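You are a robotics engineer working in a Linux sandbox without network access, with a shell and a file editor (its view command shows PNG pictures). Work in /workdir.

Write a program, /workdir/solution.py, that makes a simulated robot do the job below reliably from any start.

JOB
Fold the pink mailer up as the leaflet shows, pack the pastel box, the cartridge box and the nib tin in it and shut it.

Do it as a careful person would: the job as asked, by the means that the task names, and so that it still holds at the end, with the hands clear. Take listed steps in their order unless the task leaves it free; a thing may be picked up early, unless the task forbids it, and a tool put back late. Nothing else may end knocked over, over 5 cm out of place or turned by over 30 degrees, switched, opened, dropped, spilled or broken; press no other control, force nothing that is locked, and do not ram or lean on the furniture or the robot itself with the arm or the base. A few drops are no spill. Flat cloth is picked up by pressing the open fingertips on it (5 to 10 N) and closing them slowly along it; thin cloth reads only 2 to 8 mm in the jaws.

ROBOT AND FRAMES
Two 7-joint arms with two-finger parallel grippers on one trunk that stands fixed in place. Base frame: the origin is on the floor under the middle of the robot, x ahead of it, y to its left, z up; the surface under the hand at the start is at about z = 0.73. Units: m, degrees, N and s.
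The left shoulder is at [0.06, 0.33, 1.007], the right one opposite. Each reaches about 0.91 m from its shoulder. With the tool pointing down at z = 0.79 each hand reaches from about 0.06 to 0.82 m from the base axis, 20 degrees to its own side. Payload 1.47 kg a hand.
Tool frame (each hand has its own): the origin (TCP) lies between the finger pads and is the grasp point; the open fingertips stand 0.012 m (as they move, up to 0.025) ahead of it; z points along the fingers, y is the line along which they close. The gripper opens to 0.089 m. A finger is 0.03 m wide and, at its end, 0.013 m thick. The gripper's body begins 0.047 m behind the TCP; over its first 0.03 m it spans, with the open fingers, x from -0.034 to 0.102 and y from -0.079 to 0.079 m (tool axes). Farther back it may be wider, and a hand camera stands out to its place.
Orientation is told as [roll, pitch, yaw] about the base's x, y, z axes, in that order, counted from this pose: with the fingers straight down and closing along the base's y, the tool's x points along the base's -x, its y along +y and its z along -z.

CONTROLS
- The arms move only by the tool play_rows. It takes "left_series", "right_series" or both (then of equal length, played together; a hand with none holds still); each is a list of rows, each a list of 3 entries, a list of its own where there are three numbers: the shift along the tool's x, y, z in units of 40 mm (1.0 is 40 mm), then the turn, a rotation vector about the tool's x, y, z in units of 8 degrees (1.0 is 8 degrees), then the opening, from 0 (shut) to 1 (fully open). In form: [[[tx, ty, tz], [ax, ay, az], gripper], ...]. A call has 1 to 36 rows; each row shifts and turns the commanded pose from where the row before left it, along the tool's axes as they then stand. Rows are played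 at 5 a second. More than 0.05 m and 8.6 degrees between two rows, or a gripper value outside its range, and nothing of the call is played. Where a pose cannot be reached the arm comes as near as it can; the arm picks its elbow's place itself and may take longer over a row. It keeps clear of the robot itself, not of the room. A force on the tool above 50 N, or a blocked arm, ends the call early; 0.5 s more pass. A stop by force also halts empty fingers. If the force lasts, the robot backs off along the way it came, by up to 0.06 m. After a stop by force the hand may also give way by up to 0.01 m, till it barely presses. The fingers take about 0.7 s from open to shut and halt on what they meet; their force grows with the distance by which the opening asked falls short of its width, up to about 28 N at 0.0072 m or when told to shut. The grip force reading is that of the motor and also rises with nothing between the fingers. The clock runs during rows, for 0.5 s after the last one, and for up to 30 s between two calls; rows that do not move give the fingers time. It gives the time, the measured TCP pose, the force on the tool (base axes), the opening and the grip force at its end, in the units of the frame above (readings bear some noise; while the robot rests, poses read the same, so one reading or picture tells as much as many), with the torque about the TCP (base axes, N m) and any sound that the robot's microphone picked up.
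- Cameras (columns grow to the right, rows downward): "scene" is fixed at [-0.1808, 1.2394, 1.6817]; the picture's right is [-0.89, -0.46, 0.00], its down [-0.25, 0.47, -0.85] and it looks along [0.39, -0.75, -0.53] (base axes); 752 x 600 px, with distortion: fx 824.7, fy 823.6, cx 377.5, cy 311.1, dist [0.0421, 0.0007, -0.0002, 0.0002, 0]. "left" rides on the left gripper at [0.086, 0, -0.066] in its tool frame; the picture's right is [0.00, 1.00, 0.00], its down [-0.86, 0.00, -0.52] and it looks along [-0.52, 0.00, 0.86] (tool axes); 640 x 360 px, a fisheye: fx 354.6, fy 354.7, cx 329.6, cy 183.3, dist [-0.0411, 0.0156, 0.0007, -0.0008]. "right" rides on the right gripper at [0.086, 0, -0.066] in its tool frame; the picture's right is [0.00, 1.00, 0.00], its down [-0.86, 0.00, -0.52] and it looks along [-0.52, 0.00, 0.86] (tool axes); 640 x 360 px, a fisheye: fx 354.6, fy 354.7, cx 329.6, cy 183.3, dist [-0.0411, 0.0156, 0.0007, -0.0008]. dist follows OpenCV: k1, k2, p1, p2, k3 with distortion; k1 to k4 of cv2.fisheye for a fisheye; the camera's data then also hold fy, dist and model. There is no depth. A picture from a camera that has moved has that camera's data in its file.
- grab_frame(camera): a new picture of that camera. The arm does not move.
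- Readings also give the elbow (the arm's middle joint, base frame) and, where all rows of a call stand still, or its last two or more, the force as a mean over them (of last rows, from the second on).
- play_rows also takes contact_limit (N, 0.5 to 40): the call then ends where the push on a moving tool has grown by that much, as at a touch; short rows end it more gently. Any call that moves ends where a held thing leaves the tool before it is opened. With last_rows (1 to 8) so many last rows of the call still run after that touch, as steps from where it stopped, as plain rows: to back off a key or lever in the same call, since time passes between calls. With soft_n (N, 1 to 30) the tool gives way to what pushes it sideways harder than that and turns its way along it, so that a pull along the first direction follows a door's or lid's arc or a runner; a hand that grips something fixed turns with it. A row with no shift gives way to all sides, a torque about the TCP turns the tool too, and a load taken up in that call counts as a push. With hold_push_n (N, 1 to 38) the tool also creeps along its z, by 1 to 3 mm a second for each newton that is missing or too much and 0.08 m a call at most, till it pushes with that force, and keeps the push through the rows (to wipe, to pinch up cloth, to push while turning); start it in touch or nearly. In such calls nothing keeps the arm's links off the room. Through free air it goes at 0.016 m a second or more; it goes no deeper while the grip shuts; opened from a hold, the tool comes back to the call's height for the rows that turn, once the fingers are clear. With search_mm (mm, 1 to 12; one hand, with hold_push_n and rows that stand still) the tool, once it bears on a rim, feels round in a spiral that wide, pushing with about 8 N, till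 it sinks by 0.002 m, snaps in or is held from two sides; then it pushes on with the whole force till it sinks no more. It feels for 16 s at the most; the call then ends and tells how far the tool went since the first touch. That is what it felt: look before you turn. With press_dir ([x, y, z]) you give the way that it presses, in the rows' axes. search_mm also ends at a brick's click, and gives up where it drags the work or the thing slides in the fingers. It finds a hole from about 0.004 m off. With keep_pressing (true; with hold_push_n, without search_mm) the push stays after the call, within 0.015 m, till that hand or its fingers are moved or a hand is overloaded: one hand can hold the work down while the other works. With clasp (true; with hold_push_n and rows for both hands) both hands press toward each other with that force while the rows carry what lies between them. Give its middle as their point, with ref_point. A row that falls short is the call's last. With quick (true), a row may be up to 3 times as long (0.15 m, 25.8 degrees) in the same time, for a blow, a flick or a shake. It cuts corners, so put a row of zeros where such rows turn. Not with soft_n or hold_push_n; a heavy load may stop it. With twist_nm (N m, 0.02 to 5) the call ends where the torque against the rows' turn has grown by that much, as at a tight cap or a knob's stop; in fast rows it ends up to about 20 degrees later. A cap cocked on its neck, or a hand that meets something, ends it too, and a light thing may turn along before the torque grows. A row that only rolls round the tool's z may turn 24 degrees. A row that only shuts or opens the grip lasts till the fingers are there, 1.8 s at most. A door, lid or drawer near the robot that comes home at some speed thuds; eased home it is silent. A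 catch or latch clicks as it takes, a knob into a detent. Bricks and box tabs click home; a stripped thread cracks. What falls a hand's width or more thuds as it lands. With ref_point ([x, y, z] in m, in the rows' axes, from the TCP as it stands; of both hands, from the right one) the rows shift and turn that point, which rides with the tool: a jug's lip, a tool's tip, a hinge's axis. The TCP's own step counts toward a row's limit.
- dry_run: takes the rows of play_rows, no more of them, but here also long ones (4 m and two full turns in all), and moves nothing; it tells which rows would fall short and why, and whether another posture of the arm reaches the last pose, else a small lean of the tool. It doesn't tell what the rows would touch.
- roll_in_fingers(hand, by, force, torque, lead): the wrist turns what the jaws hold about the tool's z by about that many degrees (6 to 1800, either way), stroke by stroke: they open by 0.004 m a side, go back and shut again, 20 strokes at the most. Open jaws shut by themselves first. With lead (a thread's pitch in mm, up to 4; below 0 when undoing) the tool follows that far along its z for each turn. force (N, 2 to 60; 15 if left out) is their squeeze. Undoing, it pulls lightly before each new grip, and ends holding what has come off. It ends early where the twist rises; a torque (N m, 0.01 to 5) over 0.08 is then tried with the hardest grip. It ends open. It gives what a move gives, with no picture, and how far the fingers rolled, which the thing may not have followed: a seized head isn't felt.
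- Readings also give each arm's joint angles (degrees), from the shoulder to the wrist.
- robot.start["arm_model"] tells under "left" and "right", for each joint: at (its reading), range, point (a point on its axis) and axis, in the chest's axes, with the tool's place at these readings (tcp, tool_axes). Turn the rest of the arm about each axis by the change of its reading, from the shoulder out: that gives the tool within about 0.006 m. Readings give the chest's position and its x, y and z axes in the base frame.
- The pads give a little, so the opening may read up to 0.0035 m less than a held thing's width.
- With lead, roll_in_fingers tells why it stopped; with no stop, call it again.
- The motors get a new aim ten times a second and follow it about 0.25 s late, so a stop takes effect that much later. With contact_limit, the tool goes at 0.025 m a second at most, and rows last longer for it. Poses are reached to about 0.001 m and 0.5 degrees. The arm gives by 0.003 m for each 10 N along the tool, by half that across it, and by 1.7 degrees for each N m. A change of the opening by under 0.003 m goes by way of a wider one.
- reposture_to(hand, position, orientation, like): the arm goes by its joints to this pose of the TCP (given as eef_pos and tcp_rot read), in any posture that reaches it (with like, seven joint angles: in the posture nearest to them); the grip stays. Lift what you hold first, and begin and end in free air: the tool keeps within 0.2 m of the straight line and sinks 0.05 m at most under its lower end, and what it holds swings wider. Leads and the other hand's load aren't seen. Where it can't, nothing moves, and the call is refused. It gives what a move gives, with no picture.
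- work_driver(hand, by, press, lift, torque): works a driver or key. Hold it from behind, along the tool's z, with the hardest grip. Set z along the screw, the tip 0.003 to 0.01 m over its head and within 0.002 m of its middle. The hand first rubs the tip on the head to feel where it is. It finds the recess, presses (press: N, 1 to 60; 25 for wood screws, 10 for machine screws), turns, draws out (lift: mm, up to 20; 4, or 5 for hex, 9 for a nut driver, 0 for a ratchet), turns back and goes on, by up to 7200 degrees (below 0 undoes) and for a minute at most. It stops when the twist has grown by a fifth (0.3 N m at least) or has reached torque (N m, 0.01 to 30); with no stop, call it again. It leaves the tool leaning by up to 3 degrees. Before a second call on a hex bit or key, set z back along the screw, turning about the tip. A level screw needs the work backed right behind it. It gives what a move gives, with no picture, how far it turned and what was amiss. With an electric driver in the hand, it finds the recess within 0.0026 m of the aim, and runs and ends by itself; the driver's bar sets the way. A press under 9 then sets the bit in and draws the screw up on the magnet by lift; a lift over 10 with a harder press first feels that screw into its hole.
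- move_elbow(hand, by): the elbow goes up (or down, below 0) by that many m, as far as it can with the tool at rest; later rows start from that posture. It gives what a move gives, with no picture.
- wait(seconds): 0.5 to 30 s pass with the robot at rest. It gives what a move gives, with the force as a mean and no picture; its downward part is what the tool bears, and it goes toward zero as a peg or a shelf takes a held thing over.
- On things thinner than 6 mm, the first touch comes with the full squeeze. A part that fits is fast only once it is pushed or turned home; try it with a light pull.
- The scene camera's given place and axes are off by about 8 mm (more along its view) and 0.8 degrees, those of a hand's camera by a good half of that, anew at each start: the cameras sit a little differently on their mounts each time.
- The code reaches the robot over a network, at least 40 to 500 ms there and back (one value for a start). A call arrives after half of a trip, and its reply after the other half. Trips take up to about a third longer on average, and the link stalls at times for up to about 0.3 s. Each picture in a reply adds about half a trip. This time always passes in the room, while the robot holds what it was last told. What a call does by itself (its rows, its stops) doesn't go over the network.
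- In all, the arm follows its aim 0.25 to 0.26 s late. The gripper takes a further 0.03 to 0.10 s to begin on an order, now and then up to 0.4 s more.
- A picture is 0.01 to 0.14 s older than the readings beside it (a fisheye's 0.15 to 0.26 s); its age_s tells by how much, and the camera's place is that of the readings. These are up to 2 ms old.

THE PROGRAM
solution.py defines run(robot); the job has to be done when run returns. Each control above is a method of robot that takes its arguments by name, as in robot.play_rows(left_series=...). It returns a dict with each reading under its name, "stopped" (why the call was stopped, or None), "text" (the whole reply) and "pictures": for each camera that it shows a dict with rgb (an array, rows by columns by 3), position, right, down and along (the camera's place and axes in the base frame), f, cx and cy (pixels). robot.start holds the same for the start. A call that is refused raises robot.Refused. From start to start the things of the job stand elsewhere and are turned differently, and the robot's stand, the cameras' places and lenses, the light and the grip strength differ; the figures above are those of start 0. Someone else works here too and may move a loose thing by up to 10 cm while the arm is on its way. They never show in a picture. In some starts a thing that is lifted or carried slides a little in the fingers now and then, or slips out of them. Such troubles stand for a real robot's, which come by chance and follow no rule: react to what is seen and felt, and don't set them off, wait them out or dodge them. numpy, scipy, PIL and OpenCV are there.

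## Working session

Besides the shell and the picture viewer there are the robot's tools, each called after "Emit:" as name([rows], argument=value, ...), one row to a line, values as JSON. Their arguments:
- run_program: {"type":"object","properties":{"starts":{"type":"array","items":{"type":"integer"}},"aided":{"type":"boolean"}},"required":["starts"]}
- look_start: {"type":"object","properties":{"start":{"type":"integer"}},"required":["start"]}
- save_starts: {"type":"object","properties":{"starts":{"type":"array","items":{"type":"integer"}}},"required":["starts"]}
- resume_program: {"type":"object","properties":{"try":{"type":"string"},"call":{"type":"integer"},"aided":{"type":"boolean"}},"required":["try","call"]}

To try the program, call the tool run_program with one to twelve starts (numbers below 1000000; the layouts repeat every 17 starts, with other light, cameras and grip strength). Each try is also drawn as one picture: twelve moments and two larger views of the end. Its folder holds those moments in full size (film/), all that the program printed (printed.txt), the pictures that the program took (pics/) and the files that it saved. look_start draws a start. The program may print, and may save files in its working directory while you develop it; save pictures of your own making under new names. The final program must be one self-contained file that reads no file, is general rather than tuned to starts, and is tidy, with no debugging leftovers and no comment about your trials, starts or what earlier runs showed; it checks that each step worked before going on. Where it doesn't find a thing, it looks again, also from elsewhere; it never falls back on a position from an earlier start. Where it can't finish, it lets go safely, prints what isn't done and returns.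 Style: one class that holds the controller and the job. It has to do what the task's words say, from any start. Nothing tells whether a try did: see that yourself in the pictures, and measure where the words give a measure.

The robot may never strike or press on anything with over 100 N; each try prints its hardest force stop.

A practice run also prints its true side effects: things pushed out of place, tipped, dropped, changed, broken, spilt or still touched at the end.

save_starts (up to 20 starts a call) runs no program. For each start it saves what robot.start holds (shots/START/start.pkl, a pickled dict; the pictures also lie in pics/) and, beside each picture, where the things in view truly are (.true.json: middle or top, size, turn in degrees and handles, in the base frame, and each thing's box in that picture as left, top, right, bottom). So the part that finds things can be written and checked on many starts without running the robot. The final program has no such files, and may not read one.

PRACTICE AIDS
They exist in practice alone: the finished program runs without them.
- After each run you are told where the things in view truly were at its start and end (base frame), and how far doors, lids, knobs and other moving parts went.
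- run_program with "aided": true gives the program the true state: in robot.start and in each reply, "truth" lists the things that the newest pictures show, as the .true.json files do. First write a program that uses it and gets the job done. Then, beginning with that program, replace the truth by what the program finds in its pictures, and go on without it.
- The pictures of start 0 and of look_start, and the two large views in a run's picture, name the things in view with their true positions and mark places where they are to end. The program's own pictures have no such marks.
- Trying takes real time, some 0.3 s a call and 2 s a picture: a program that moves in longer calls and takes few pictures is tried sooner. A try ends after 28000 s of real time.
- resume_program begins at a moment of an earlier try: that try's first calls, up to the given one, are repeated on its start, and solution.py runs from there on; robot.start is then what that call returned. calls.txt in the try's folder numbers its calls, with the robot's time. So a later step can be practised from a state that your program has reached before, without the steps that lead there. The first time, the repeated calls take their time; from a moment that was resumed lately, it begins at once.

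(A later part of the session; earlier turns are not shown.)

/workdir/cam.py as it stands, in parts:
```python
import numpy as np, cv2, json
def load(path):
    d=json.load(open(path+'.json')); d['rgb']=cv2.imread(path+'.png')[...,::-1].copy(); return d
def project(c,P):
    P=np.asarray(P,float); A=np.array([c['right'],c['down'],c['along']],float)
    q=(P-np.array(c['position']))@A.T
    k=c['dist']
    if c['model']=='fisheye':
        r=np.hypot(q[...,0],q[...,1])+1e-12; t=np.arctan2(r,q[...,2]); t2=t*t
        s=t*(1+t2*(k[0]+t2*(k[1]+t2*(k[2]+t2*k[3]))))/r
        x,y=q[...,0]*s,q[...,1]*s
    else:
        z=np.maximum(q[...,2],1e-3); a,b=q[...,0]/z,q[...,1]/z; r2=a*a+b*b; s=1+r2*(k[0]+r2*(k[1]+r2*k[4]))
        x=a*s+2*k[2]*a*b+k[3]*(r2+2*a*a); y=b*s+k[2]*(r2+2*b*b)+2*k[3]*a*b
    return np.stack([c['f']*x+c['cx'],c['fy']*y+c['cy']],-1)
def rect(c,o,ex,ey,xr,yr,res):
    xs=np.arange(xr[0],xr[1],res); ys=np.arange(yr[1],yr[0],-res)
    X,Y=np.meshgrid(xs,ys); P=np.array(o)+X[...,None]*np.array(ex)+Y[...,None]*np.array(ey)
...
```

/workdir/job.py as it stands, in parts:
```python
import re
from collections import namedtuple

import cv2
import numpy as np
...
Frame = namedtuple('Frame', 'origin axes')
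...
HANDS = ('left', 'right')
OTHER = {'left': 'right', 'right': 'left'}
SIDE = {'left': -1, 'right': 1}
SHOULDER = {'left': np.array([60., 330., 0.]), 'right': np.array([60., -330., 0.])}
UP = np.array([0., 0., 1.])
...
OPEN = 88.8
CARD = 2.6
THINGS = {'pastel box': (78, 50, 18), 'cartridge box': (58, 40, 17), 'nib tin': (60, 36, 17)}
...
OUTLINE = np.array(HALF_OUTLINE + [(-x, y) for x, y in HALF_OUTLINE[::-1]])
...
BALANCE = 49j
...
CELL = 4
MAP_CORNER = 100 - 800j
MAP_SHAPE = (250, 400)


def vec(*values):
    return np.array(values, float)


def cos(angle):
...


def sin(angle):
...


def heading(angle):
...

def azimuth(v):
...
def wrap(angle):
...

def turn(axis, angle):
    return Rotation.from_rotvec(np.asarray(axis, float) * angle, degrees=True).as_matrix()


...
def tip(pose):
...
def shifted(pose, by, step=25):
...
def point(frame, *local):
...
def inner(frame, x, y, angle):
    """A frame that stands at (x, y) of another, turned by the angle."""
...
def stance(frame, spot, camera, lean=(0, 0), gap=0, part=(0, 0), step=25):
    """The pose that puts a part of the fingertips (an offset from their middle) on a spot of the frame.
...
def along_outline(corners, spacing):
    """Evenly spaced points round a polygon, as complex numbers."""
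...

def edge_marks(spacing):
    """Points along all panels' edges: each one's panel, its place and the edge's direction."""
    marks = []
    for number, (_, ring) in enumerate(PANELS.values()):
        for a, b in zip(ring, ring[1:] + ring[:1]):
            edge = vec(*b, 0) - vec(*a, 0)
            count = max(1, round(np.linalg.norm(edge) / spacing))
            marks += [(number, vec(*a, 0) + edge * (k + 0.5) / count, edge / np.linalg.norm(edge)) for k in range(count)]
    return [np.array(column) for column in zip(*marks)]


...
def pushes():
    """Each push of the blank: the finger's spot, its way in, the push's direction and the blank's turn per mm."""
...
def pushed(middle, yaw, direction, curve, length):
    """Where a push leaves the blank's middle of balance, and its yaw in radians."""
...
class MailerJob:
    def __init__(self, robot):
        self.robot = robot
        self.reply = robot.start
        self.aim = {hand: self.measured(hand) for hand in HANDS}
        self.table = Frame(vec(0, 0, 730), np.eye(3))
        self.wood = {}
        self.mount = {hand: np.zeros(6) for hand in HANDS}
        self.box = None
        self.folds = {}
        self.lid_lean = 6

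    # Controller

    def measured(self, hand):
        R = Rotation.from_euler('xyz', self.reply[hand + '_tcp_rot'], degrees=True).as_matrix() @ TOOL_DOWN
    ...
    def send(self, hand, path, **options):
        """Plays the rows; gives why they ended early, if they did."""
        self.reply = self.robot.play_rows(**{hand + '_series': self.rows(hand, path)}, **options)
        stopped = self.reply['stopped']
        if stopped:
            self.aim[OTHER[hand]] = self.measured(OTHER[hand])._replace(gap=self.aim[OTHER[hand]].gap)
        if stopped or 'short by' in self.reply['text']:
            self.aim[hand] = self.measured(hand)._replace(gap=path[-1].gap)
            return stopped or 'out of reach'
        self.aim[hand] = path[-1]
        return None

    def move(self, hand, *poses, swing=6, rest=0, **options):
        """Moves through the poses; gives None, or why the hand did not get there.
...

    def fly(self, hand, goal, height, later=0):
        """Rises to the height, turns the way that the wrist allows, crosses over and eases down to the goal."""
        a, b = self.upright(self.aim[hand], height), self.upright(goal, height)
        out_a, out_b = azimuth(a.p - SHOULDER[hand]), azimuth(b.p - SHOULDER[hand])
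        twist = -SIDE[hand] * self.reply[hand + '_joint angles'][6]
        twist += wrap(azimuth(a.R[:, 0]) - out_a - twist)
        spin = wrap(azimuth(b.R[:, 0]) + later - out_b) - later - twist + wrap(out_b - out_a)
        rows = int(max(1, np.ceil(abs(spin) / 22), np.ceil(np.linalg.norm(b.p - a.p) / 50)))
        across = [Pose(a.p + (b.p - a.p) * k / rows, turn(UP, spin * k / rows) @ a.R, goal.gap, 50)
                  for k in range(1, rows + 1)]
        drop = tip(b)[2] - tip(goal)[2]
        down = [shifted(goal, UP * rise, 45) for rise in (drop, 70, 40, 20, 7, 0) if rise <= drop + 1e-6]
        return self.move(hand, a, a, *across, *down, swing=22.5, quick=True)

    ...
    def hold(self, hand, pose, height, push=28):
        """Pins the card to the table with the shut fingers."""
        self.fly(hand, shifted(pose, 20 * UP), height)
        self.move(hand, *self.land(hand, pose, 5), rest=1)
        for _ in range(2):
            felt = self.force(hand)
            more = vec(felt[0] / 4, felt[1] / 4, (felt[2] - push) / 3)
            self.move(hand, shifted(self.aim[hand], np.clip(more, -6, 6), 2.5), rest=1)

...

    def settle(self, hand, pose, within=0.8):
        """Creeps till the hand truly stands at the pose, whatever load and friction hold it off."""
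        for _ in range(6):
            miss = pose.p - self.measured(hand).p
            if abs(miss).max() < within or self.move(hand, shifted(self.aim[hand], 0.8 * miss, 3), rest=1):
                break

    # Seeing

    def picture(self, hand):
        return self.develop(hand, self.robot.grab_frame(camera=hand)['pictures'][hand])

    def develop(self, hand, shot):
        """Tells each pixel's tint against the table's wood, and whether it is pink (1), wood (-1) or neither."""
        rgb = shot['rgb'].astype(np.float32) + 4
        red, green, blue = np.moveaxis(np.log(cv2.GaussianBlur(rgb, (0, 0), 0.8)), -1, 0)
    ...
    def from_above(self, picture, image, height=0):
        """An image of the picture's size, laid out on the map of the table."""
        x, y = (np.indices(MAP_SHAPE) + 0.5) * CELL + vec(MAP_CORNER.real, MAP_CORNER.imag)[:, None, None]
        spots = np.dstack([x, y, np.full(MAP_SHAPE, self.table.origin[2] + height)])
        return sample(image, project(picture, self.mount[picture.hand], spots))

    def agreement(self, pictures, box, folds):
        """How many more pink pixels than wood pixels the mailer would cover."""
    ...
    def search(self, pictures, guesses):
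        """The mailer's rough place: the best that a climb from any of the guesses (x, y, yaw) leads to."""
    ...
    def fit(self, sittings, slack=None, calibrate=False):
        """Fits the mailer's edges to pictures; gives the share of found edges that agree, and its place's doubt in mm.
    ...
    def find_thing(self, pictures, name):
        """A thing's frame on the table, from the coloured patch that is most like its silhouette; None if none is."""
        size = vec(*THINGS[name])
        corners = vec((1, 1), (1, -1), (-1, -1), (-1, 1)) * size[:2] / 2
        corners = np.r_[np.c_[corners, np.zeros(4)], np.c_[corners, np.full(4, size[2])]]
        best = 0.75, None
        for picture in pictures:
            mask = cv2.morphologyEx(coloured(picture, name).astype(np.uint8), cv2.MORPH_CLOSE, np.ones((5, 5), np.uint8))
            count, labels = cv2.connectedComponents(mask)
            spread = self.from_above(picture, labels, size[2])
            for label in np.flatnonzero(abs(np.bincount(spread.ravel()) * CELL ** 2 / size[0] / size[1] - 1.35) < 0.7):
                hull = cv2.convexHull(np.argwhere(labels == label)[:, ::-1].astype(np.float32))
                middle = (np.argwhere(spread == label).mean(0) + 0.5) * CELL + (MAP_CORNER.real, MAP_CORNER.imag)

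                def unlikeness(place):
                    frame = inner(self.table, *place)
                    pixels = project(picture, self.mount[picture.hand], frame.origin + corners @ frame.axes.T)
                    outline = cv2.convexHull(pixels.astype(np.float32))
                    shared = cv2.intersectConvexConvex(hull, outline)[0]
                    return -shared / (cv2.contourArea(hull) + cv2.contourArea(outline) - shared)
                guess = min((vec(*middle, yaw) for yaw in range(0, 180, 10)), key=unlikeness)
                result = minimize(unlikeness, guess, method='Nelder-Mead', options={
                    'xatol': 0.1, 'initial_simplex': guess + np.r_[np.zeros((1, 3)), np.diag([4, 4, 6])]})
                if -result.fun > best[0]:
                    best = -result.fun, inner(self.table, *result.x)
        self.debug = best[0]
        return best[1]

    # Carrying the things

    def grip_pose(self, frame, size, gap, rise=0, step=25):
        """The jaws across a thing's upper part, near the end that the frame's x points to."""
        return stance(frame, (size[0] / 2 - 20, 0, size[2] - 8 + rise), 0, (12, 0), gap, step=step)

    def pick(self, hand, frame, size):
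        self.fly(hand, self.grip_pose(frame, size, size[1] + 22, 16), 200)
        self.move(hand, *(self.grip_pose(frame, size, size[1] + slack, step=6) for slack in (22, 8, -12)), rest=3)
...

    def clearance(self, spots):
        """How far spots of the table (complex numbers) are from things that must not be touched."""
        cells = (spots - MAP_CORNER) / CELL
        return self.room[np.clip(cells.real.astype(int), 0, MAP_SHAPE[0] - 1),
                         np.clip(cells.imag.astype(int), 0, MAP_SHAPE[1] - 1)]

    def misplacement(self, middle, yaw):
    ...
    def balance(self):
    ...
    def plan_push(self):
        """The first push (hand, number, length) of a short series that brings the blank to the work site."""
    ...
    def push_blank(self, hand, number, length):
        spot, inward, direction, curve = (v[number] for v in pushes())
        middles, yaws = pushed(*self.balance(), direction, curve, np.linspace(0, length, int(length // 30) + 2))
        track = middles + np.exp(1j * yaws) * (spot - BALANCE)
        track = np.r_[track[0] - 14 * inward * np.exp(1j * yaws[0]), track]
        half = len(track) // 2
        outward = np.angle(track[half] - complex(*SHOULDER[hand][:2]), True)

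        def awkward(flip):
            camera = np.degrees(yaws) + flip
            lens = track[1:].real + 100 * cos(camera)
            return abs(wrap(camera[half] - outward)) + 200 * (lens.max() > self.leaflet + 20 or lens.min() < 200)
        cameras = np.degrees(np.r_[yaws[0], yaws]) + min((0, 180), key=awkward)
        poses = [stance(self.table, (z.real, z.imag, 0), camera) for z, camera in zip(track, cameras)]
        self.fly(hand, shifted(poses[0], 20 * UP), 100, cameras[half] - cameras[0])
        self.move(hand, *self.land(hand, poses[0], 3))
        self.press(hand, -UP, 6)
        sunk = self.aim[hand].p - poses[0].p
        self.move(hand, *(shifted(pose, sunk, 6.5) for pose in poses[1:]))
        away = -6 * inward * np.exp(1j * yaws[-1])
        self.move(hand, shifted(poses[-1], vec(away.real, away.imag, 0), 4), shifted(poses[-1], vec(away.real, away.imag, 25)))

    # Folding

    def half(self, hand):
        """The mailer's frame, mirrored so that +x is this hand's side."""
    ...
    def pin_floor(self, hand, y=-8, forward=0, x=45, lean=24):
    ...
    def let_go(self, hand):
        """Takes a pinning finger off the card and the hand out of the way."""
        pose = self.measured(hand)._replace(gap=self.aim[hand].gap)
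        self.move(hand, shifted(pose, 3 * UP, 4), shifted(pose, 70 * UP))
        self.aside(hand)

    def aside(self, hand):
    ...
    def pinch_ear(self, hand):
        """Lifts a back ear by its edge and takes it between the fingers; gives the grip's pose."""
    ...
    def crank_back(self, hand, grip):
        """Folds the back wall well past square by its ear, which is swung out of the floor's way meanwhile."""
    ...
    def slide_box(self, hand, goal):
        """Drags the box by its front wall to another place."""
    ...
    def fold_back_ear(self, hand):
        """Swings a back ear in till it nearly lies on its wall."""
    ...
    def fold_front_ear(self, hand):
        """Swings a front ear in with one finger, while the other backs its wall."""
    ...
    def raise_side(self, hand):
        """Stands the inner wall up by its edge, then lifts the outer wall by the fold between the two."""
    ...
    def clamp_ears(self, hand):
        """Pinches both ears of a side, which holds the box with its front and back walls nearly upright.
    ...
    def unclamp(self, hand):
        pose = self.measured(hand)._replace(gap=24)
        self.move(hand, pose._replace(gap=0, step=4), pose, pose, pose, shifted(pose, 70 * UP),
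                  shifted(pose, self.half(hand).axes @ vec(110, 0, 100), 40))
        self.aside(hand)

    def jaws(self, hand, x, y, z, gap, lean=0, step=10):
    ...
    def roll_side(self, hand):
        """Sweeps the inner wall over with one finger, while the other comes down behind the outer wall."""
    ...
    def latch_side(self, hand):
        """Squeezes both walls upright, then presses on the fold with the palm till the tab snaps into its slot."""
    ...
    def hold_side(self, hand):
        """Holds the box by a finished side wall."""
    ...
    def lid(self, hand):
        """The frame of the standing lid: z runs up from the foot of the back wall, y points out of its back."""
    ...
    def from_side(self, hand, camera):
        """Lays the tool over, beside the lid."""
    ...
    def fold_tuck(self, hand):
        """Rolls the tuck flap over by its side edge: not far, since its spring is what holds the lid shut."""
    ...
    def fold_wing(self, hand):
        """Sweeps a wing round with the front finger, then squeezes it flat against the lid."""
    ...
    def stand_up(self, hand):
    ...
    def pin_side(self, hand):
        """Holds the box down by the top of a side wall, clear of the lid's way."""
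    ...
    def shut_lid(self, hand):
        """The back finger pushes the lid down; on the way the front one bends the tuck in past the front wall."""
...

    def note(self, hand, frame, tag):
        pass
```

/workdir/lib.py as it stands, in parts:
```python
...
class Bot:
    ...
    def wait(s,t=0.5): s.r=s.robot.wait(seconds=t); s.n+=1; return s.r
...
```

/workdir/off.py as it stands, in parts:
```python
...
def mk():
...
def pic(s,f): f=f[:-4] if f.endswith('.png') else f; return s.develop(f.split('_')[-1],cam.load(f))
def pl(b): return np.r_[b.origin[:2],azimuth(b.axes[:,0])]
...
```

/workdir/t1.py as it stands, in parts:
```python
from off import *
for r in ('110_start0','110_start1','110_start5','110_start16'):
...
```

```bash
cd /workdir; python3 - <<'E'
import re
s=open('job.py').read()
s=re.sub(r'\n *self\.note\([^\n]*','',s)
s=s[:s.index('    def note(self')]
a=s.index('    def settle('); b=s.index('    # Seeing'); s=s[:a]+s[b:]
s=s.replace("MAP_SHAPE = (250, 400)\n","""MAP_SHAPE = (250, 400)
MAP = MAP_CORNER + CELL * (np.arange(MAP_SHAPE[0])[:, None] + 0.5 + 1j * (np.arange(MAP_SHAPE[1]) + 0.5))
""")
s=s.replace("""        x, y = (np.indices(MAP_SHAPE) + 0.5) * CELL + vec(MAP_CORNER.real, MAP_CORNER.imag)[:, None, None]
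        spots = np.dstack([x, y, np.full(MAP_SHAPE, self.table.origin[2] + height)])
""","""        spots = np.dstack([MAP.real, MAP.imag, np.full(MAP_SHAPE, self.table.origin[2] + height)])
""")
s=s.replace("middle = (np.argwhere(spread == label).mean(0) + 0.5) * CELL + (MAP_CORNER.real, MAP_CORNER.imag)","middle = MAP[spread == label].mean()")
s=s.replace("guess = min((vec(*middle, yaw) for","guess = min((vec(middle.real, middle.imag, yaw) for")
s=s.replace("def turn(axis, angle):",'''def flat(v):
    """A point or direction as a complex number in the table's plane."""
    return complex(v[0], v[1])


def turn(axis, angle):''')
s=s.replace("def edge_marks(",'''def footprint(frame, outline, margin=0):
    """The cells of the map that an outline in this frame covers, or comes within the margin of."""
    cells = (flat(frame.origin) + flat(frame.axes[:, 0]) * (outline @ (1, 1j)) - MAP_CORNER) / CELL
    mask = cv2.fillPoly(np.zeros(MAP_SHAPE, np.uint8), [np.c_[cells.imag, cells.real].astype(np.int32)], 1)
    return distances(mask > 0) <= margin


def distances(mask):
    return CELL * ndimage.distance_transform_edt(~mask)


def base_of(name):
    return vec((1, 1), (1, -1), (-1, -1), (-1, 1)) * THINGS[name][:2] / 2


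def edge_marks(''')
s=s.replace("""        corners = vec((1, 1), (1, -1), (-1, -1), (-1, 1)) * size[:2] / 2
        corners = np.r_[np.c_[corners, np.zeros(4)], np.c_[corners, np.full(4, size[2])]]
""","""        corners = np.array([(x, y, z) for x, y in base_of(name) for z in (0, size[2])])
""")
a=s.index('    # Carrying the things'); b=s.index('    def clearance(')
s=s[:a]+'''    def snap(self, hand, pose, height):
        """Takes a picture from this pose, with the fingers open and the hand at rest."""
        self.fly(hand, pose._replace(gap=OPEN), height, rest=2)
        return self.picture(hand)

    def circle(self, middle, height):
        """Three pairs of pictures of the table round a spot, each pair with the hands turned another way."""
        pairs = []
        for along, camera in ((-170, 180), (0, 90), (70, 0)):
            for hand in HANDS:
                spot = (np.clip(middle.real + along, 310, 570), middle.imag - 175 * SIDE[hand], height)
                self.fly(hand, stance(self.table, spot, -SIDE[hand] * camera, gap=OPEN), height, rest=2)
            pairs.append([self.picture(hand) for hand in HANDS])
        return pairs

    def find_blank(self, pictures):
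        """The flat blank's rough place, wherever it lies."""
        labels, count = ndimage.label(sum(self.from_above(p, p.kind) for p in pictures) > 0)
        require(count, 'the mailer is not to be seen')
        middle = MAP[labels == 1 + np.bincount(labels.ravel())[1:].argmax()].mean()
        origins = {yaw: middle - BALANCE * flat(heading(yaw)) for yaw in range(0, 360, 45)}
        return self.search(pictures, [(origin.real, origin.imag, yaw) for yaw, origin in origins.items()])

    def calibrate(self, middle, height):
        """Finds the flat blank, and by it how the cameras truly sit on the hands; gives the pictures."""
        for _ in range(3):
            pairs = self.circle(middle, height)
            guess = self.find_blank(pairs[0] + pairs[1])
            sittings = [(self.search(pair, [(*guess.origin[:2], azimuth(guess.axes[:, 0]))]), pair) for pair in pairs]
            share, doubt = self.fit(sittings, calibrate=True)
            if share > 0.8 and doubt < 2:
                return sum(pairs, [])
            self.mount = {hand: np.zeros(6) for hand in HANDS}
            middle, height = (middle + flat(guess.origin)) / 2, 300
        raise RuntimeError('the flat mailer was not found')

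    def survey(self):
        """Finds the blank and the things, the table's front edge and all that stands in the way on it."""
        pictures = self.calibrate(500 - 65j, 300)
        for name in THINGS:
            self.things[name] = self.find_thing(pictures, name) or self.seek(name)
        blank, votes = footprint(self.box, OUTLINE, 40), 0
        for picture in pictures:
            dark = ndimage.label(picture.tint[..., 2] < -0.8)[0]
            fingers = ndimage.binary_dilation(np.isin(dark, dark[-1][dark[-1] > 0]), iterations=4)
            kind = self.from_above(picture, picture.kind, 8)
            votes += self.from_above(picture, ~fingers, 8) * np.where((kind < 0) | (kind > 0) & blank, 1, -1)
        table = ndimage.binary_opening(votes > 0, np.ones((4, 4)))
        self.edge = np.median(MAP.real[table.argmax(0), 0][abs(MAP.imag[0] + 65) < 300])
        free = (votes > 0) | (MAP.real < self.edge + 16) | footprint(self.box, OUTLINE, -1)
        for name, frame in self.things.items():
            free |= footprint(frame, base_of(name), 16)
        self.blocked = ndimage.binary_opening(~free, np.ones((3, 3)))

    def seek(self, name, near=None):
        """Looks for a thing near where it was, and then all over the table."""
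        spots = [] if near is None else [('left', near)]
        spots += [(hand, complex(x, -y * SIDE[hand])) for hand in HANDS for y in (100, 340) for x in (400, 620)]
        for hand, spot in spots:
            if hand in self.busy:
                continue
            frame = self.find_thing([self.overlook(hand, spot)], name)
            if frame:
                return frame
        raise RuntimeError(f'the {name} was not found')

    def overlook(self, hand, spot, height=280):
        """A picture of the table round a spot, from high on the hand's own side."""
        reach = spot - 90j * SIDE[hand] - flat(SHOULDER[hand])
        spot = flat(SHOULDER[hand]) + reach * np.clip(abs(reach), 300, 590) / abs(reach)
        self.make_way(OTHER[hand])
        return self.snap(hand, stance(self.table, (spot.real, spot.imag, height), -90 * SIDE[hand]), height)

    def make_way(self, hand):
        """Takes an idle hand far to its own side."""
        rest = stance(self.table, (400, -430 * SIDE[hand], 280), -90 * SIDE[hand], gap=OPEN)
        if hand not in self.busy and np.linalg.norm(self.aim[hand].p - rest.p) > 20:
            self.fly(hand, rest, 280)

    def locate(self, hand, creases=(), y=-70):
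        """Looks at the mailer from beside it: measures these creases and corrects its place."""
        for lift in (0, 60, 110):
            pose = stance(self.half(hand), (140 + lift / 3, y, 185 + lift), y / 2)
            pictures = [self.snap(hand, pose, 110)]
            guess = self.box
            for name in creases:
                self.folds[name] = max(range(0, 121, 5), key=lambda angle: self.agreement(
                    pictures, guess, {**self.folds, name: angle}))
            if lift:
                guess = self.search(pictures, [(*guess.origin[:2], azimuth(guess.axes[:, 0]))])
            share, doubt = self.fit([(guess, pictures)], {name: 8 for name in self.folds})
            if share > 0.7 and doubt < 2.5:
                return
            self.box = guess
        raise RuntimeError('the mailer was lost from sight')

    # Carrying the things

    def grip_pose(self, frame, size, grip, gap, rise=0, step=25):
        """The jaws across a thing's upper part; grip is their place along it and their lean along and across it."""
        along, lean, roll = grip
        height = max(size[2] - 8, 3 + 15 * sin(abs(lean)) + (size[1] / 2 + 20) * sin(abs(roll)))
        return stance(frame, (along, 0, height + rise), 0, (lean, roll), gap, step=step)

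    def strain(self, hand, pose):
        """By how much a pose at the table overtaxes the arm or crowds the room, roughly in mm."""
        wrist = flat(tip(pose) - 295 * pose.R[:, 2] - SHOULDER[hand])
        twist = wrap(azimuth(pose.R[:, 0]) - np.angle(wrist, True))
        lens = flat(pose.p + pose.R @ (100, 0, -70))
        crowded = 40 - self.clearance(np.array(lens)) if lens.real > pose.p[0] + 30 else 0
        return sum(max(0, excess) for excess in (abs(wrist) - 685, 270 - abs(wrist), 2 * (abs(twist) - 150), crowded))

    def reckon_room(self, without=None):
        blocked = self.blocked.copy()
        for name, frame in self.things.items():
            if name != without:
                blocked |= footprint(frame, base_of(name))
        self.room = distances(blocked)

    def parking(self, name, hand):
        """How well each cell of the map suits for a thing to wait in while the mailer is folded: 0 at best."""
        self.reckon_room(name)
        margins = [self.clearance(MAP + 30) - 46, self.clearance(MAP - 30) - 46, self.room - 60, MAP.real - self.edge - 80,
                   distances(footprint(self.box, OUTLINE)) - 70]
        for arm in {'left', hand}:
            reach = abs(MAP - 40j - flat(SHOULDER[arm]))
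            margins += [685 - reach, reach - 320]
        apart = np.minimum(abs(MAP - self.site), abs(MAP - self.bench)) - 295
        return np.minimum(0, np.min(margins, 0)) + np.minimum(0, apart) * (1 if hand == 'left' else 0.02)

    def packing_grip(self, name):
        """The thing's frame, turned the better way for the grip by which it is packed, that grip and its strain."""
        size = THINGS[name]
        grip = size[0] / 2 - 20, 12, 0
        return min(((frame, grip, self.strain('left', self.grip_pose(frame, size, grip, OPEN)))
                    for frame in (inner(self.things[name], 0, 0, flip) for flip in (0, 180))), key=lambda option: option[2])

    def plan_parking(self, name):
        """The hand, the frames from and to, and the grip that move a thing out of the way with the least strain."""
        size, options = THINGS[name], []
        for hand in HANDS:
            merit = self.parking(name, hand) - 0.01 * abs(MAP - flat(self.things[name].origin))
            spot = MAP.ravel()[merit.argmax()]
            for flip, yaw, lean, roll in product((0, 180), (-90, 90), (0, 12, -12, 22, -22, 30, -30), (0, 8, -8)):
                ends = inner(self.things[name], 0, 0, flip), inner(self.table, spot.real, spot.imag, yaw)
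                cost = sum(self.strain(hand, self.grip_pose(end, size, (0, lean, roll), OPEN)) for end in ends)
                options.append((cost + 0.3 * abs(lean) + 2 * abs(roll) + 50 * (hand == 'right'), hand, *ends, (0, lean, roll)))
        return min(options, key=lambda option: option[0])[1:]

    def pick(self, hand, name, frame, grip, height):
        """Looks at a thing from close above and grips it; tells whether it is in the fingers."""
        size = THINGS[name]
        above = self.grip_pose(frame, size, (grip[0], 0, 0), OPEN, 105)
        if self.strain(hand, above) > 0:
            above = self.grip_pose(frame, size, grip, OPEN, 105)
        seen = self.find_thing([self.snap(hand, above, height)], name)
        self.things[name] = seen or self.seek(name, flat(frame.origin))
        twist = wrap(2 * (azimuth(self.things[name].axes[:, 0]) - azimuth(frame.axes[:, 0]))) / 2
        if not seen or np.linalg.norm(seen.origin - frame.origin) > 20 or abs(twist) > 15:
            return False
        frame = Frame(seen.origin, frame.axes @ turn(UP, twist))
        self.move(hand, self.grip_pose(frame, size, grip, size[1] + 22, 60), self.grip_pose(frame, size, grip, size[1] + 22, 20))
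        if not self.move(hand, self.grip_pose(frame, size, grip, size[1] + 22, step=5), contact_limit=8):
            self.move(hand, *(self.grip_pose(frame, size, grip, size[1] + slack) for slack in (8, -12)), rest=3)
            self.move(hand, shifted(self.aim[hand], 8 * UP, 8), shifted(self.aim[hand], 40 * UP, 16))
            if self.holds(hand, name):
                return True
        self.move(hand, shifted(self.aim[hand]._replace(gap=size[1] + 22), 60 * UP, 15))
        return False

    def holds(self, hand, name):
        return abs(self.measured(hand).gap - THINGS[name][1]) < 6

    def set_down(self, hand, frame, size, grip, rise):
        loose = self.grip_pose(frame, size, grip, size[1] + 7, rise)
        self.move(hand, self.grip_pose(frame, size, grip, size[1] - 12, rise + 6, 12), loose._replace(gap=size[1] - 12, step=3),
                  loose, loose, loose, shifted(loose, 16 * UP, 8))

    def clear_site(self):
        """Moves each thing that lies in the way, or lies badly for packing, to where it can wait."""
        for _ in range(12):
            astray = [name for name, frame in self.things.items()
                      if name not in self.parked and (sample_map(self.parking(name, 'left'), flat(frame.origin)) < -8
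                                                      or self.packing_grip(name)[2] > 10)]
            if not astray:
                return
            self.park(max(astray, key=lambda name: self.things[name].origin[0]))
        raise RuntimeError('the things could not be cleared out of the way')

    def park(self, name):
        hand, start, goal, grip = self.plan_parking(name)
        size = THINGS[name]
        self.make_way(OTHER[hand])
        if self.pick(hand, name, start, grip, 120):
            self.fly(hand, self.grip_pose(goal, size, grip, size[1] - 12, 20), 90)
            self.set_down(hand, goal, size, grip, 0.5 + abs(grip[2]) / 3)
            seen = self.find_thing([self.snap(hand, self.grip_pose(goal, size, (0, 0, 0), OPEN, 110), 0)], name)
            self.things[name] = seen or self.seek(name, (flat(start.origin) + flat(goal.origin)) / 2)
            if hand == 'left' and np.linalg.norm(self.things[name].origin - goal.origin) < 15:
                self.parked.add(name)

    def stow(self, hand, size, grip, first, last):
        """Lowers the held thing into the mailer where the jaws have room, and slides it on to its place."""
        def place(x, y):
            return Frame(point(self.box, x, y, CARD), self.box.axes @ turn(UP, -90))

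        def held(x, y, rise):
            return self.grip_pose(place(x, y), size, grip, size[1] - 12, rise, 20)

        def finger(x, back, depth, step=4):
            spot = (x - np.sign(last) * (size[1] / 2 + back), -22, CARD + size[2] - depth)
            return stance(self.box, spot, -90, (0, -12), 0, (0, -15), step)
        entry, depth = size[0] / 2 - 48, size[0] / 2 - 36
        self.fly(hand, held(-235, -30, 75), 90)
        self.move(hand, held(-140, -44, 75), held(first, -44, 75), held(first, entry, 70), held(first, entry, 30), held(first, depth, 20))
        self.set_down(hand, place(first, depth), size, grip, 0.5 if first != last else 13.5)
        if first != last:
            self.move(hand, *[finger(first, 10, -6, 15)] * 2, finger(first, 10, 3), finger(first, 3, 3), finger(first, 6, 3),
                      finger(first, 6, 9), finger(last, 12.2, 9, 6), rest=1)
            self.move(hand, finger(last, 16, 9), finger(last, 16, -8, 8))
        gap = self.aim[hand].gap
        self.move(hand, *(stance(self.box, spot, -90, (0, -12), gap) for spot in ((0, -25, 45), (0, -35, 80), (0, -80, 110))))

    # Placing the blank

    def choose_site(self):
        """The front wall is to overhang the table's edge; the side flaps need finger room there and farther in."""
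        self.room = distances(self.blocked)
        near, far = self.edge + 80, max(480, self.edge + 80)
        rim = -1j * along_outline(OUTLINE, 16)
        swept = np.concatenate([near + rim] + [x + rim[rim.real < 105] for x in np.linspace(near, far, 4)])
        y = max(range(-260, 160, 4), key=lambda y: min(46, self.clearance(swept + 1j * y).min()) - 0.02 * abs(y + 25))
        self.site, self.bench = complex(near + BALANCE.imag, y), complex(far, y)

    def place_blank(self):
        """Pushes the blank to the site, with a look after each push."""
        for _ in range(24):
            self.reckon_room()
            if self.misplacement(*self.balance()) < 14:
                return
            push = self.plan_push()
            require(push, 'no push brings the blank to the front of the table')
            self.make_way(OTHER[push[0]])
            self.push_blank(*push)
            self.track_blank()
        raise RuntimeError('the blank did not come to the front of the table')

    def track_blank(self):
        middle = self.balance()[0]
        hand = min(HANDS, key=lambda hand: abs(middle - flat(SHOULDER[hand])))
        pictures = [self.overlook(hand, middle)]
        share, doubt = self.fit([(self.search(pictures, [(*self.box.origin[:2], azimuth(self.box.axes[:, 0]))]), pictures)])
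        if share < 0.8 or doubt > 2:
            self.calibrate(500 - 65j, 300)

'''+s[b:]
s=s.replace('''        cells = (spots - MAP_CORNER) / CELL
        return self.room[np.clip(cells.real.astype(int), 0, MAP_SHAPE[0] - 1),
                         np.clip(cells.imag.astype(int), 0, MAP_SHAPE[1] - 1)]
''','''        return sample_map(self.room, spots)
''')
s=s.replace("def distances(",'''def sample_map(chart, spots):
    cells = (np.asarray(spots) - MAP_CORNER) / CELL
    return chart[np.clip(cells.real.astype(int), 0, MAP_SHAPE[0] - 1), np.clip(cells.imag.astype(int), 0, MAP_SHAPE[1] - 1)]


def distances(''')
s=s.replace("def vec(",'''def require(condition, trouble):
    if not condition:
        raise RuntimeError(trouble)


def vec(''',1)
s=s.replace("from collections import namedtuple\n","from collections import namedtuple\nfrom itertools import product\n")
s=s.replace("        self.folds = {}\n","""        self.folds = {}
        self.things = {}
        self.parked = set()
        self.busy = set()
        self.clicks = 0
""")
s=s.replace("def fly(self, hand, goal, height, later=0):","def fly(self, hand, goal, height, later=0, rest=0):").replace("swing=22.5, quick=True)","swing=22.5, rest=rest, quick=True)")
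s=s.replace("        stopped = self.reply['stopped']\n","        stopped = self.reply['stopped']\n        self.clicks += 'click' in self.reply['text']\n")
s=s.replace("""            lens = track[1:].real + 100 * cos(camera)
            return abs(wrap(camera[half] - outward)) + 200 * (lens.max() > self.leaflet + 20 or lens.min() < 200)
""","""            lens = track[1:] + 100 * np.exp(1j * np.radians(camera))
            crowded = (self.clearance(lens) < 10) & (cos(camera) > 0.3) | (lens.real < 200)
            return abs(wrap(camera[half] - outward)) + 200 * crowded.any()
""")
s=s.replace("""        self.move(hand, shifted(poses[-1], vec(away.real, away.imag, 0), 4), shifted(poses[-1], vec(away.real, away.imag, 25)))
""","""        self.move(hand, shifted(poses[-1], vec(away.real, away.imag, 0), 4), shifted(poses[-1], vec(away.real, away.imag, 25)))
        yaw = yaws[-1]
        origin = middles[-1] - BALANCE * np.exp(1j * yaw)
        self.box = inner(self.table, origin.real, origin.imag, np.degrees(yaw))
""")
s=s.replace('''        """Pins the card to the table with the shut fingers."""
''','''        """Pins the card to the table with the shut fingers."""
        self.busy.add(hand)
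''')
s=s.replace('''        self.move(hand, shifted(pose, 3 * UP, 4), shifted(pose, 70 * UP))
        self.aside(hand)
''','''        self.move(hand, shifted(pose, 3 * UP, 4), shifted(pose, 70 * UP))
        self.busy.discard(hand)
''')
s=s.replace('''                  shifted(pose, self.half(hand).axes @ vec(110, 0, 100), 40))
        self.aside(hand)
''','''                  shifted(pose, self.half(hand).axes @ vec(110, 0, 100), 40))
''')
s+='''    # The job

    def attempt(self, hand, action, creases, y=-70):
        """Repeats a fold till the pictures show each crease at its least angle or more."""
        for _ in range(3):
            action(hand)
            self.locate(hand, creases, y)
            if all(self.folds[name] >= least for name, least in creases.items()):
                return
        raise RuntimeError(f'the {" and the ".join(creases)} would not stay folded')

    def bring_box(self, x):
        goal = inner(self.table, x, self.bench.imag, -90)
        if np.linalg.norm(goal.origin - self.box.origin) > 25 or abs(wrap(azimuth(self.box.axes[:, 0]) + 90)) > 5:
            self.slide_box('right', goal)
            self.locate('right')

    def fold_walls(self):
        self.locate('right')
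        self.pin_floor('left', 25, -5)
        self.locate('right')
        self.attempt('right', self.raise_front, {'front wall': 65})
        self.let_go('left')
        self.locate('left')
        self.bring_box(min(self.bench.real, self.edge + 160))
        self.pin_floor('left', 25, -5)
        self.locate('right')
        grip = self.pinch_ear('right')
        self.let_go('left')
        self.hold('left', stance(self.half('left'), (172, 0, CARD), 0, (12, 0)), 110)
        self.crank_back('right', grip)
        self.folds.update({'back wall': 86, 'lid': 0, 'right back ear': 0})
        self.locate('right', ['back wall'])
        self.let_go('left')
        self.locate('left')
        self.bring_box(self.bench.real)

    def fold_ears(self):
        for hand in ('right', 'left'):
            self.pin_floor(OTHER[hand], x=45 if hand == 'right' else 32)
            self.locate(hand)
            self.fold_back_ear(hand)
            self.folds[hand + ' back ear'] = 90
            self.locate(hand)
            self.fold_front_ear(hand)
            self.folds[hand + ' front ear'] = 90
            self.locate(hand, y=40)
            if hand == 'right':
                self.let_go('left')
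                self.locate('left')

    def fold_sides(self):
        self.raise_side('left')
        self.folds.update({'left outer wall': 46, 'left wall top': 38, 'left inner wall': 70})
        self.locate('left')
        self.roll_side('left')
        self.folds.update({'left outer wall': 80, 'left wall top': 75, 'left inner wall': 85})
        self.let_go('right')
        self.locate('right')
        self.clamp_ears('right')
        self.latch_side('left')
        self.folds.update({'left outer wall': 90, 'left wall top': 83, 'left inner wall': 97})
        self.locate('left')
        self.unclamp('right')
        self.locate('right')
        self.pin_floor('left', x=28, lean=20)
        self.locate('right')
        self.raise_side('right')
        self.folds.update({'right outer wall': 46, 'right wall top': 38, 'right inner wall': 70})
        self.locate('right')
        self.roll_side('right')
        self.latch_side('right')
        self.folds.update({'right outer wall': 90, 'right wall top': 83, 'right inner wall': 97})
        self.locate('right')
        self.let_go('left')
        self.locate('left')

    def fold_lid_flaps(self):
        self.hold_side('right')
        self.locate('left')
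        self.from_side('left', 0)
        self.fold_tuck('left')
        self.folds['tuck'] = 58
        self.move('left', *(stance(self.lid('left'), (170, 0, 170), camera, (78, 0), 24, step=40) for camera in (0, 90, 180)),
                  swing=20, quick=True)
        self.fold_wing('left')
        self.folds['left wing'] = 94
        self.unclamp('right')
        self.stand_up('left')
        self.locate('left')
        self.hold_side('left')
        self.locate('right')
        self.from_side('right', 180)
        self.fold_wing('right')
        self.folds['right wing'] = 94
        self.unclamp('left')
        self.stand_up('right')
        self.locate('right')

    def pack(self):
        self.pin_side('right')
        self.locate('left')
        for name, first, last in (('pastel box', -14, -44.5), ('cartridge box', 20, 49.5), ('nib tin', 5, 5)):
            for _ in range(5):
                self.reckon_room(name)
                frame, grip, _ = self.packing_grip(name)
                if self.pick('left', name, frame, grip, 185):
                    break
            self.stow('left', THINGS[name], grip, first, last)
            del self.things[name]
            self.snap('left', stance(self.box, (0, -50, 130), -90), 130)
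            self.locate('left')

    def shut(self):
        self.shut_lid('left')
        self.folds.update({'lid': 90, 'tuck': 88})
        self.locate('left')
        self.let_go('right')
        self.locate('right')

    def prepare(self):
        self.survey()
        self.choose_site()
        self.clear_site()
        self.place_blank()
        self.calibrate(self.site, 220)

    def steps(self):
        return [self.prepare, self.fold_walls, self.fold_ears, self.fold_sides, self.fold_lid_flaps, self.pack, self.shut]
'''
open('job.py','w').write(s)
E
cat > t2.py <<'E'
from off import *
out=[]
for r in sys.argv[1:] if 0 else ('110_start0','110_start1','110_start5','110_start16'):
    s=mk(); fs=sorted(glob.glob('runs/%s/pics/0*_[lr]*.png'%r))[2:8]; P=[pic(s,f) for f in fs]
    s.circle=lambda *a:[P[:2],P[2:4],P[4:]]
    t=time.time(); s.survey(); s.choose_site(); print(r,'edge',s.edge,s.site,s.bench,'%.1fs'%(time.time()-t))
    im=np.full(MAP_SHAPE+(3,),255,np.uint8); im[s.blocked]=0; im[footprint(s.box,OUTLINE)&~s.blocked]=(200,150,255); im[MAP.real<s.edge]=200
    for n,f in s.things.items(): im[footprint(f,base_of(n))]=(0,160,0)
    for n in sorted(s.things,key=lambda n:-s.things[n].origin[0]):
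        t=time.time(); m0=sample_map(s.parking(n,'left'),flat(s.things[n].origin)); h,a,b,g=s.plan_parking(n); print('  ',n,'%.0f'%m0,h,pl(a),pl(b),g,'merit %.0f'%sample_map(s.parking(n,h),flat(b.origin)),[round(s.strain(h,s.grip_pose(e,THINGS[n],g,OPEN))) for e in (a,b)],'%.1fs'%(time.time()-t)); s.things[n]=b
        im[footprint(b,base_of(n))]=(255,0,0)
    s.reckon_room()
    for k in range(14):
        e=s.misplacement(*s.balance())
        if e<14: break
        t=time.time(); p=s.plan_push()
        if not p: print('stuck'); break
        h,n,L=p; Q=[v[n] for v in pushes()]; m,y=pushed(*s.balance(),Q[2],Q[3],L); o=m-BALANCE*np.exp(1j*y); s.box=inner(s.table,o.real,o.imag,np.degrees(y))
        print('     err %.0f'%e,h,Q[0],L,pl(s.box),'%.1fs'%(time.time()-t))
    im[footprint(s.box,OUTLINE,4)&~footprint(s.box,OUTLINE)]=(0,0,255)
    out.append(im[::-1,::-1])
cv2.imwrite('v/b.png',cv2.resize(np.vstack([np.hstack(out[:2]),np.hstack(out[2:])]),None,fx=1.5,fy=1.5,interpolation=0))
E
sed -i 's/^from off import \*/from off import *\nimport sys/' t2.py; python3 t2.py
```

```text
110_start0 edge 242.0 (371-24j) (480-24j) 8.1s
   cartridge box -133 left [598.8 105.6  66.7] [650. 218. -90.] (0, 0, 0) merit 0 [0, 0] 0.4s
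   pastel box -108 left [495.9 162.   68.9] [518. 270. -90.] (0, 0, 0) merit 0 [0, 0] 0.4s
   nib tin -94 left [301.6 187.9 -55.1] [530. 370. -90.] (0, 0, 0) merit 0 [0, 0] 0.4s
     err 123 right (112+108j) 104.0 [322.8 -34.5 -89.5] 0.0s
110_start1 edge 386.0 (515-128j) (480-128j) 7.8s
   cartridge box -160 left [750.7 -39.2 107.2] [690. 110.  90.] (0, 30, 0) merit 0 [1, 0] 0.4s
   nib tin -165 left [591.5 -21.2 -21.7] [686. 198. -90.] (0, 0, 0) merit 0 [0, 0] 0.4s
   pastel box -181 left [447.4   3.4 -10.7] [682. 290. -90.] (0, 0, 0) merit 0 [0, 0] 0.4s
     err 405 right (183+51.5j) 28.0 [ 650.6 -314.2  170. ] 1.9s
     err 439 right (-92.3+198.8j) 128.0 [ 602.2 -194.5  172.5] 1.0s
     err 368 right (-145+57.3j) 154.0 [ 434.9 -142.  -110. ] 0.5s
     err 84 right (112+108j) 44.0 [ 465.5 -130.5  -90.2] 0.0s
110_start5 edge 434.0 (563-32j) (514-32j) 7.2s
   cartridge box -66 left [691.4 157.4  72.1] [726. 214. -90.] (0, 0, 0) merit 0 [0, 0] 0.3s
   nib tin -242 left [610.7  35.3  86.3] [738. 302. -90.] (0, 0, 0) merit 0 [0, 0] 0.3s
   pastel box -221 left [519.1  41.9 -34.9] [734. 394. -90.] (0, 0, 0) merit 0 [0, 0] 0.4s
     err 241 right (-145-57.3j) 62.0 [ 627.3 -264.   -93.3] 1.4s
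     err 261 right (112+108j) 182.0 [ 555.2 -103.4  -85.9] 0.5s
     err 81 right (112+108j) 82.0 [507.3 -33.4 -89.9] 0.0s
110_start16 edge 242.0 (371-32j) (480-32j) 8.1s
   nib tin -91 left [507.8 169.5 -26. ] [538. 258. -90.] (0, 0, 0) merit 0 [0, 0] 0.3s
   pastel box -139 left [330.8 117.9 -44.6] [534. 350. -90.] (0, 0, 0) merit 0 [0, 0] 0.3s
   cartridge box -176 left [ 315.6 -175.9   33.8] [638. 218. -90.] (0, 0, 0) merit 0 [0, 0] 0.3s
     err 525 right (-145-57.3j) 154.0 [508.1 -79.  -24.8] 1.4s
     err 277 right (145+57.3j) 128.0 [360.3 -57.3 -89.3] 0.5s
     err 46 right (92.3+198.8j) 44.0 [322.1 -34.7 -90.1] 0.0s
```

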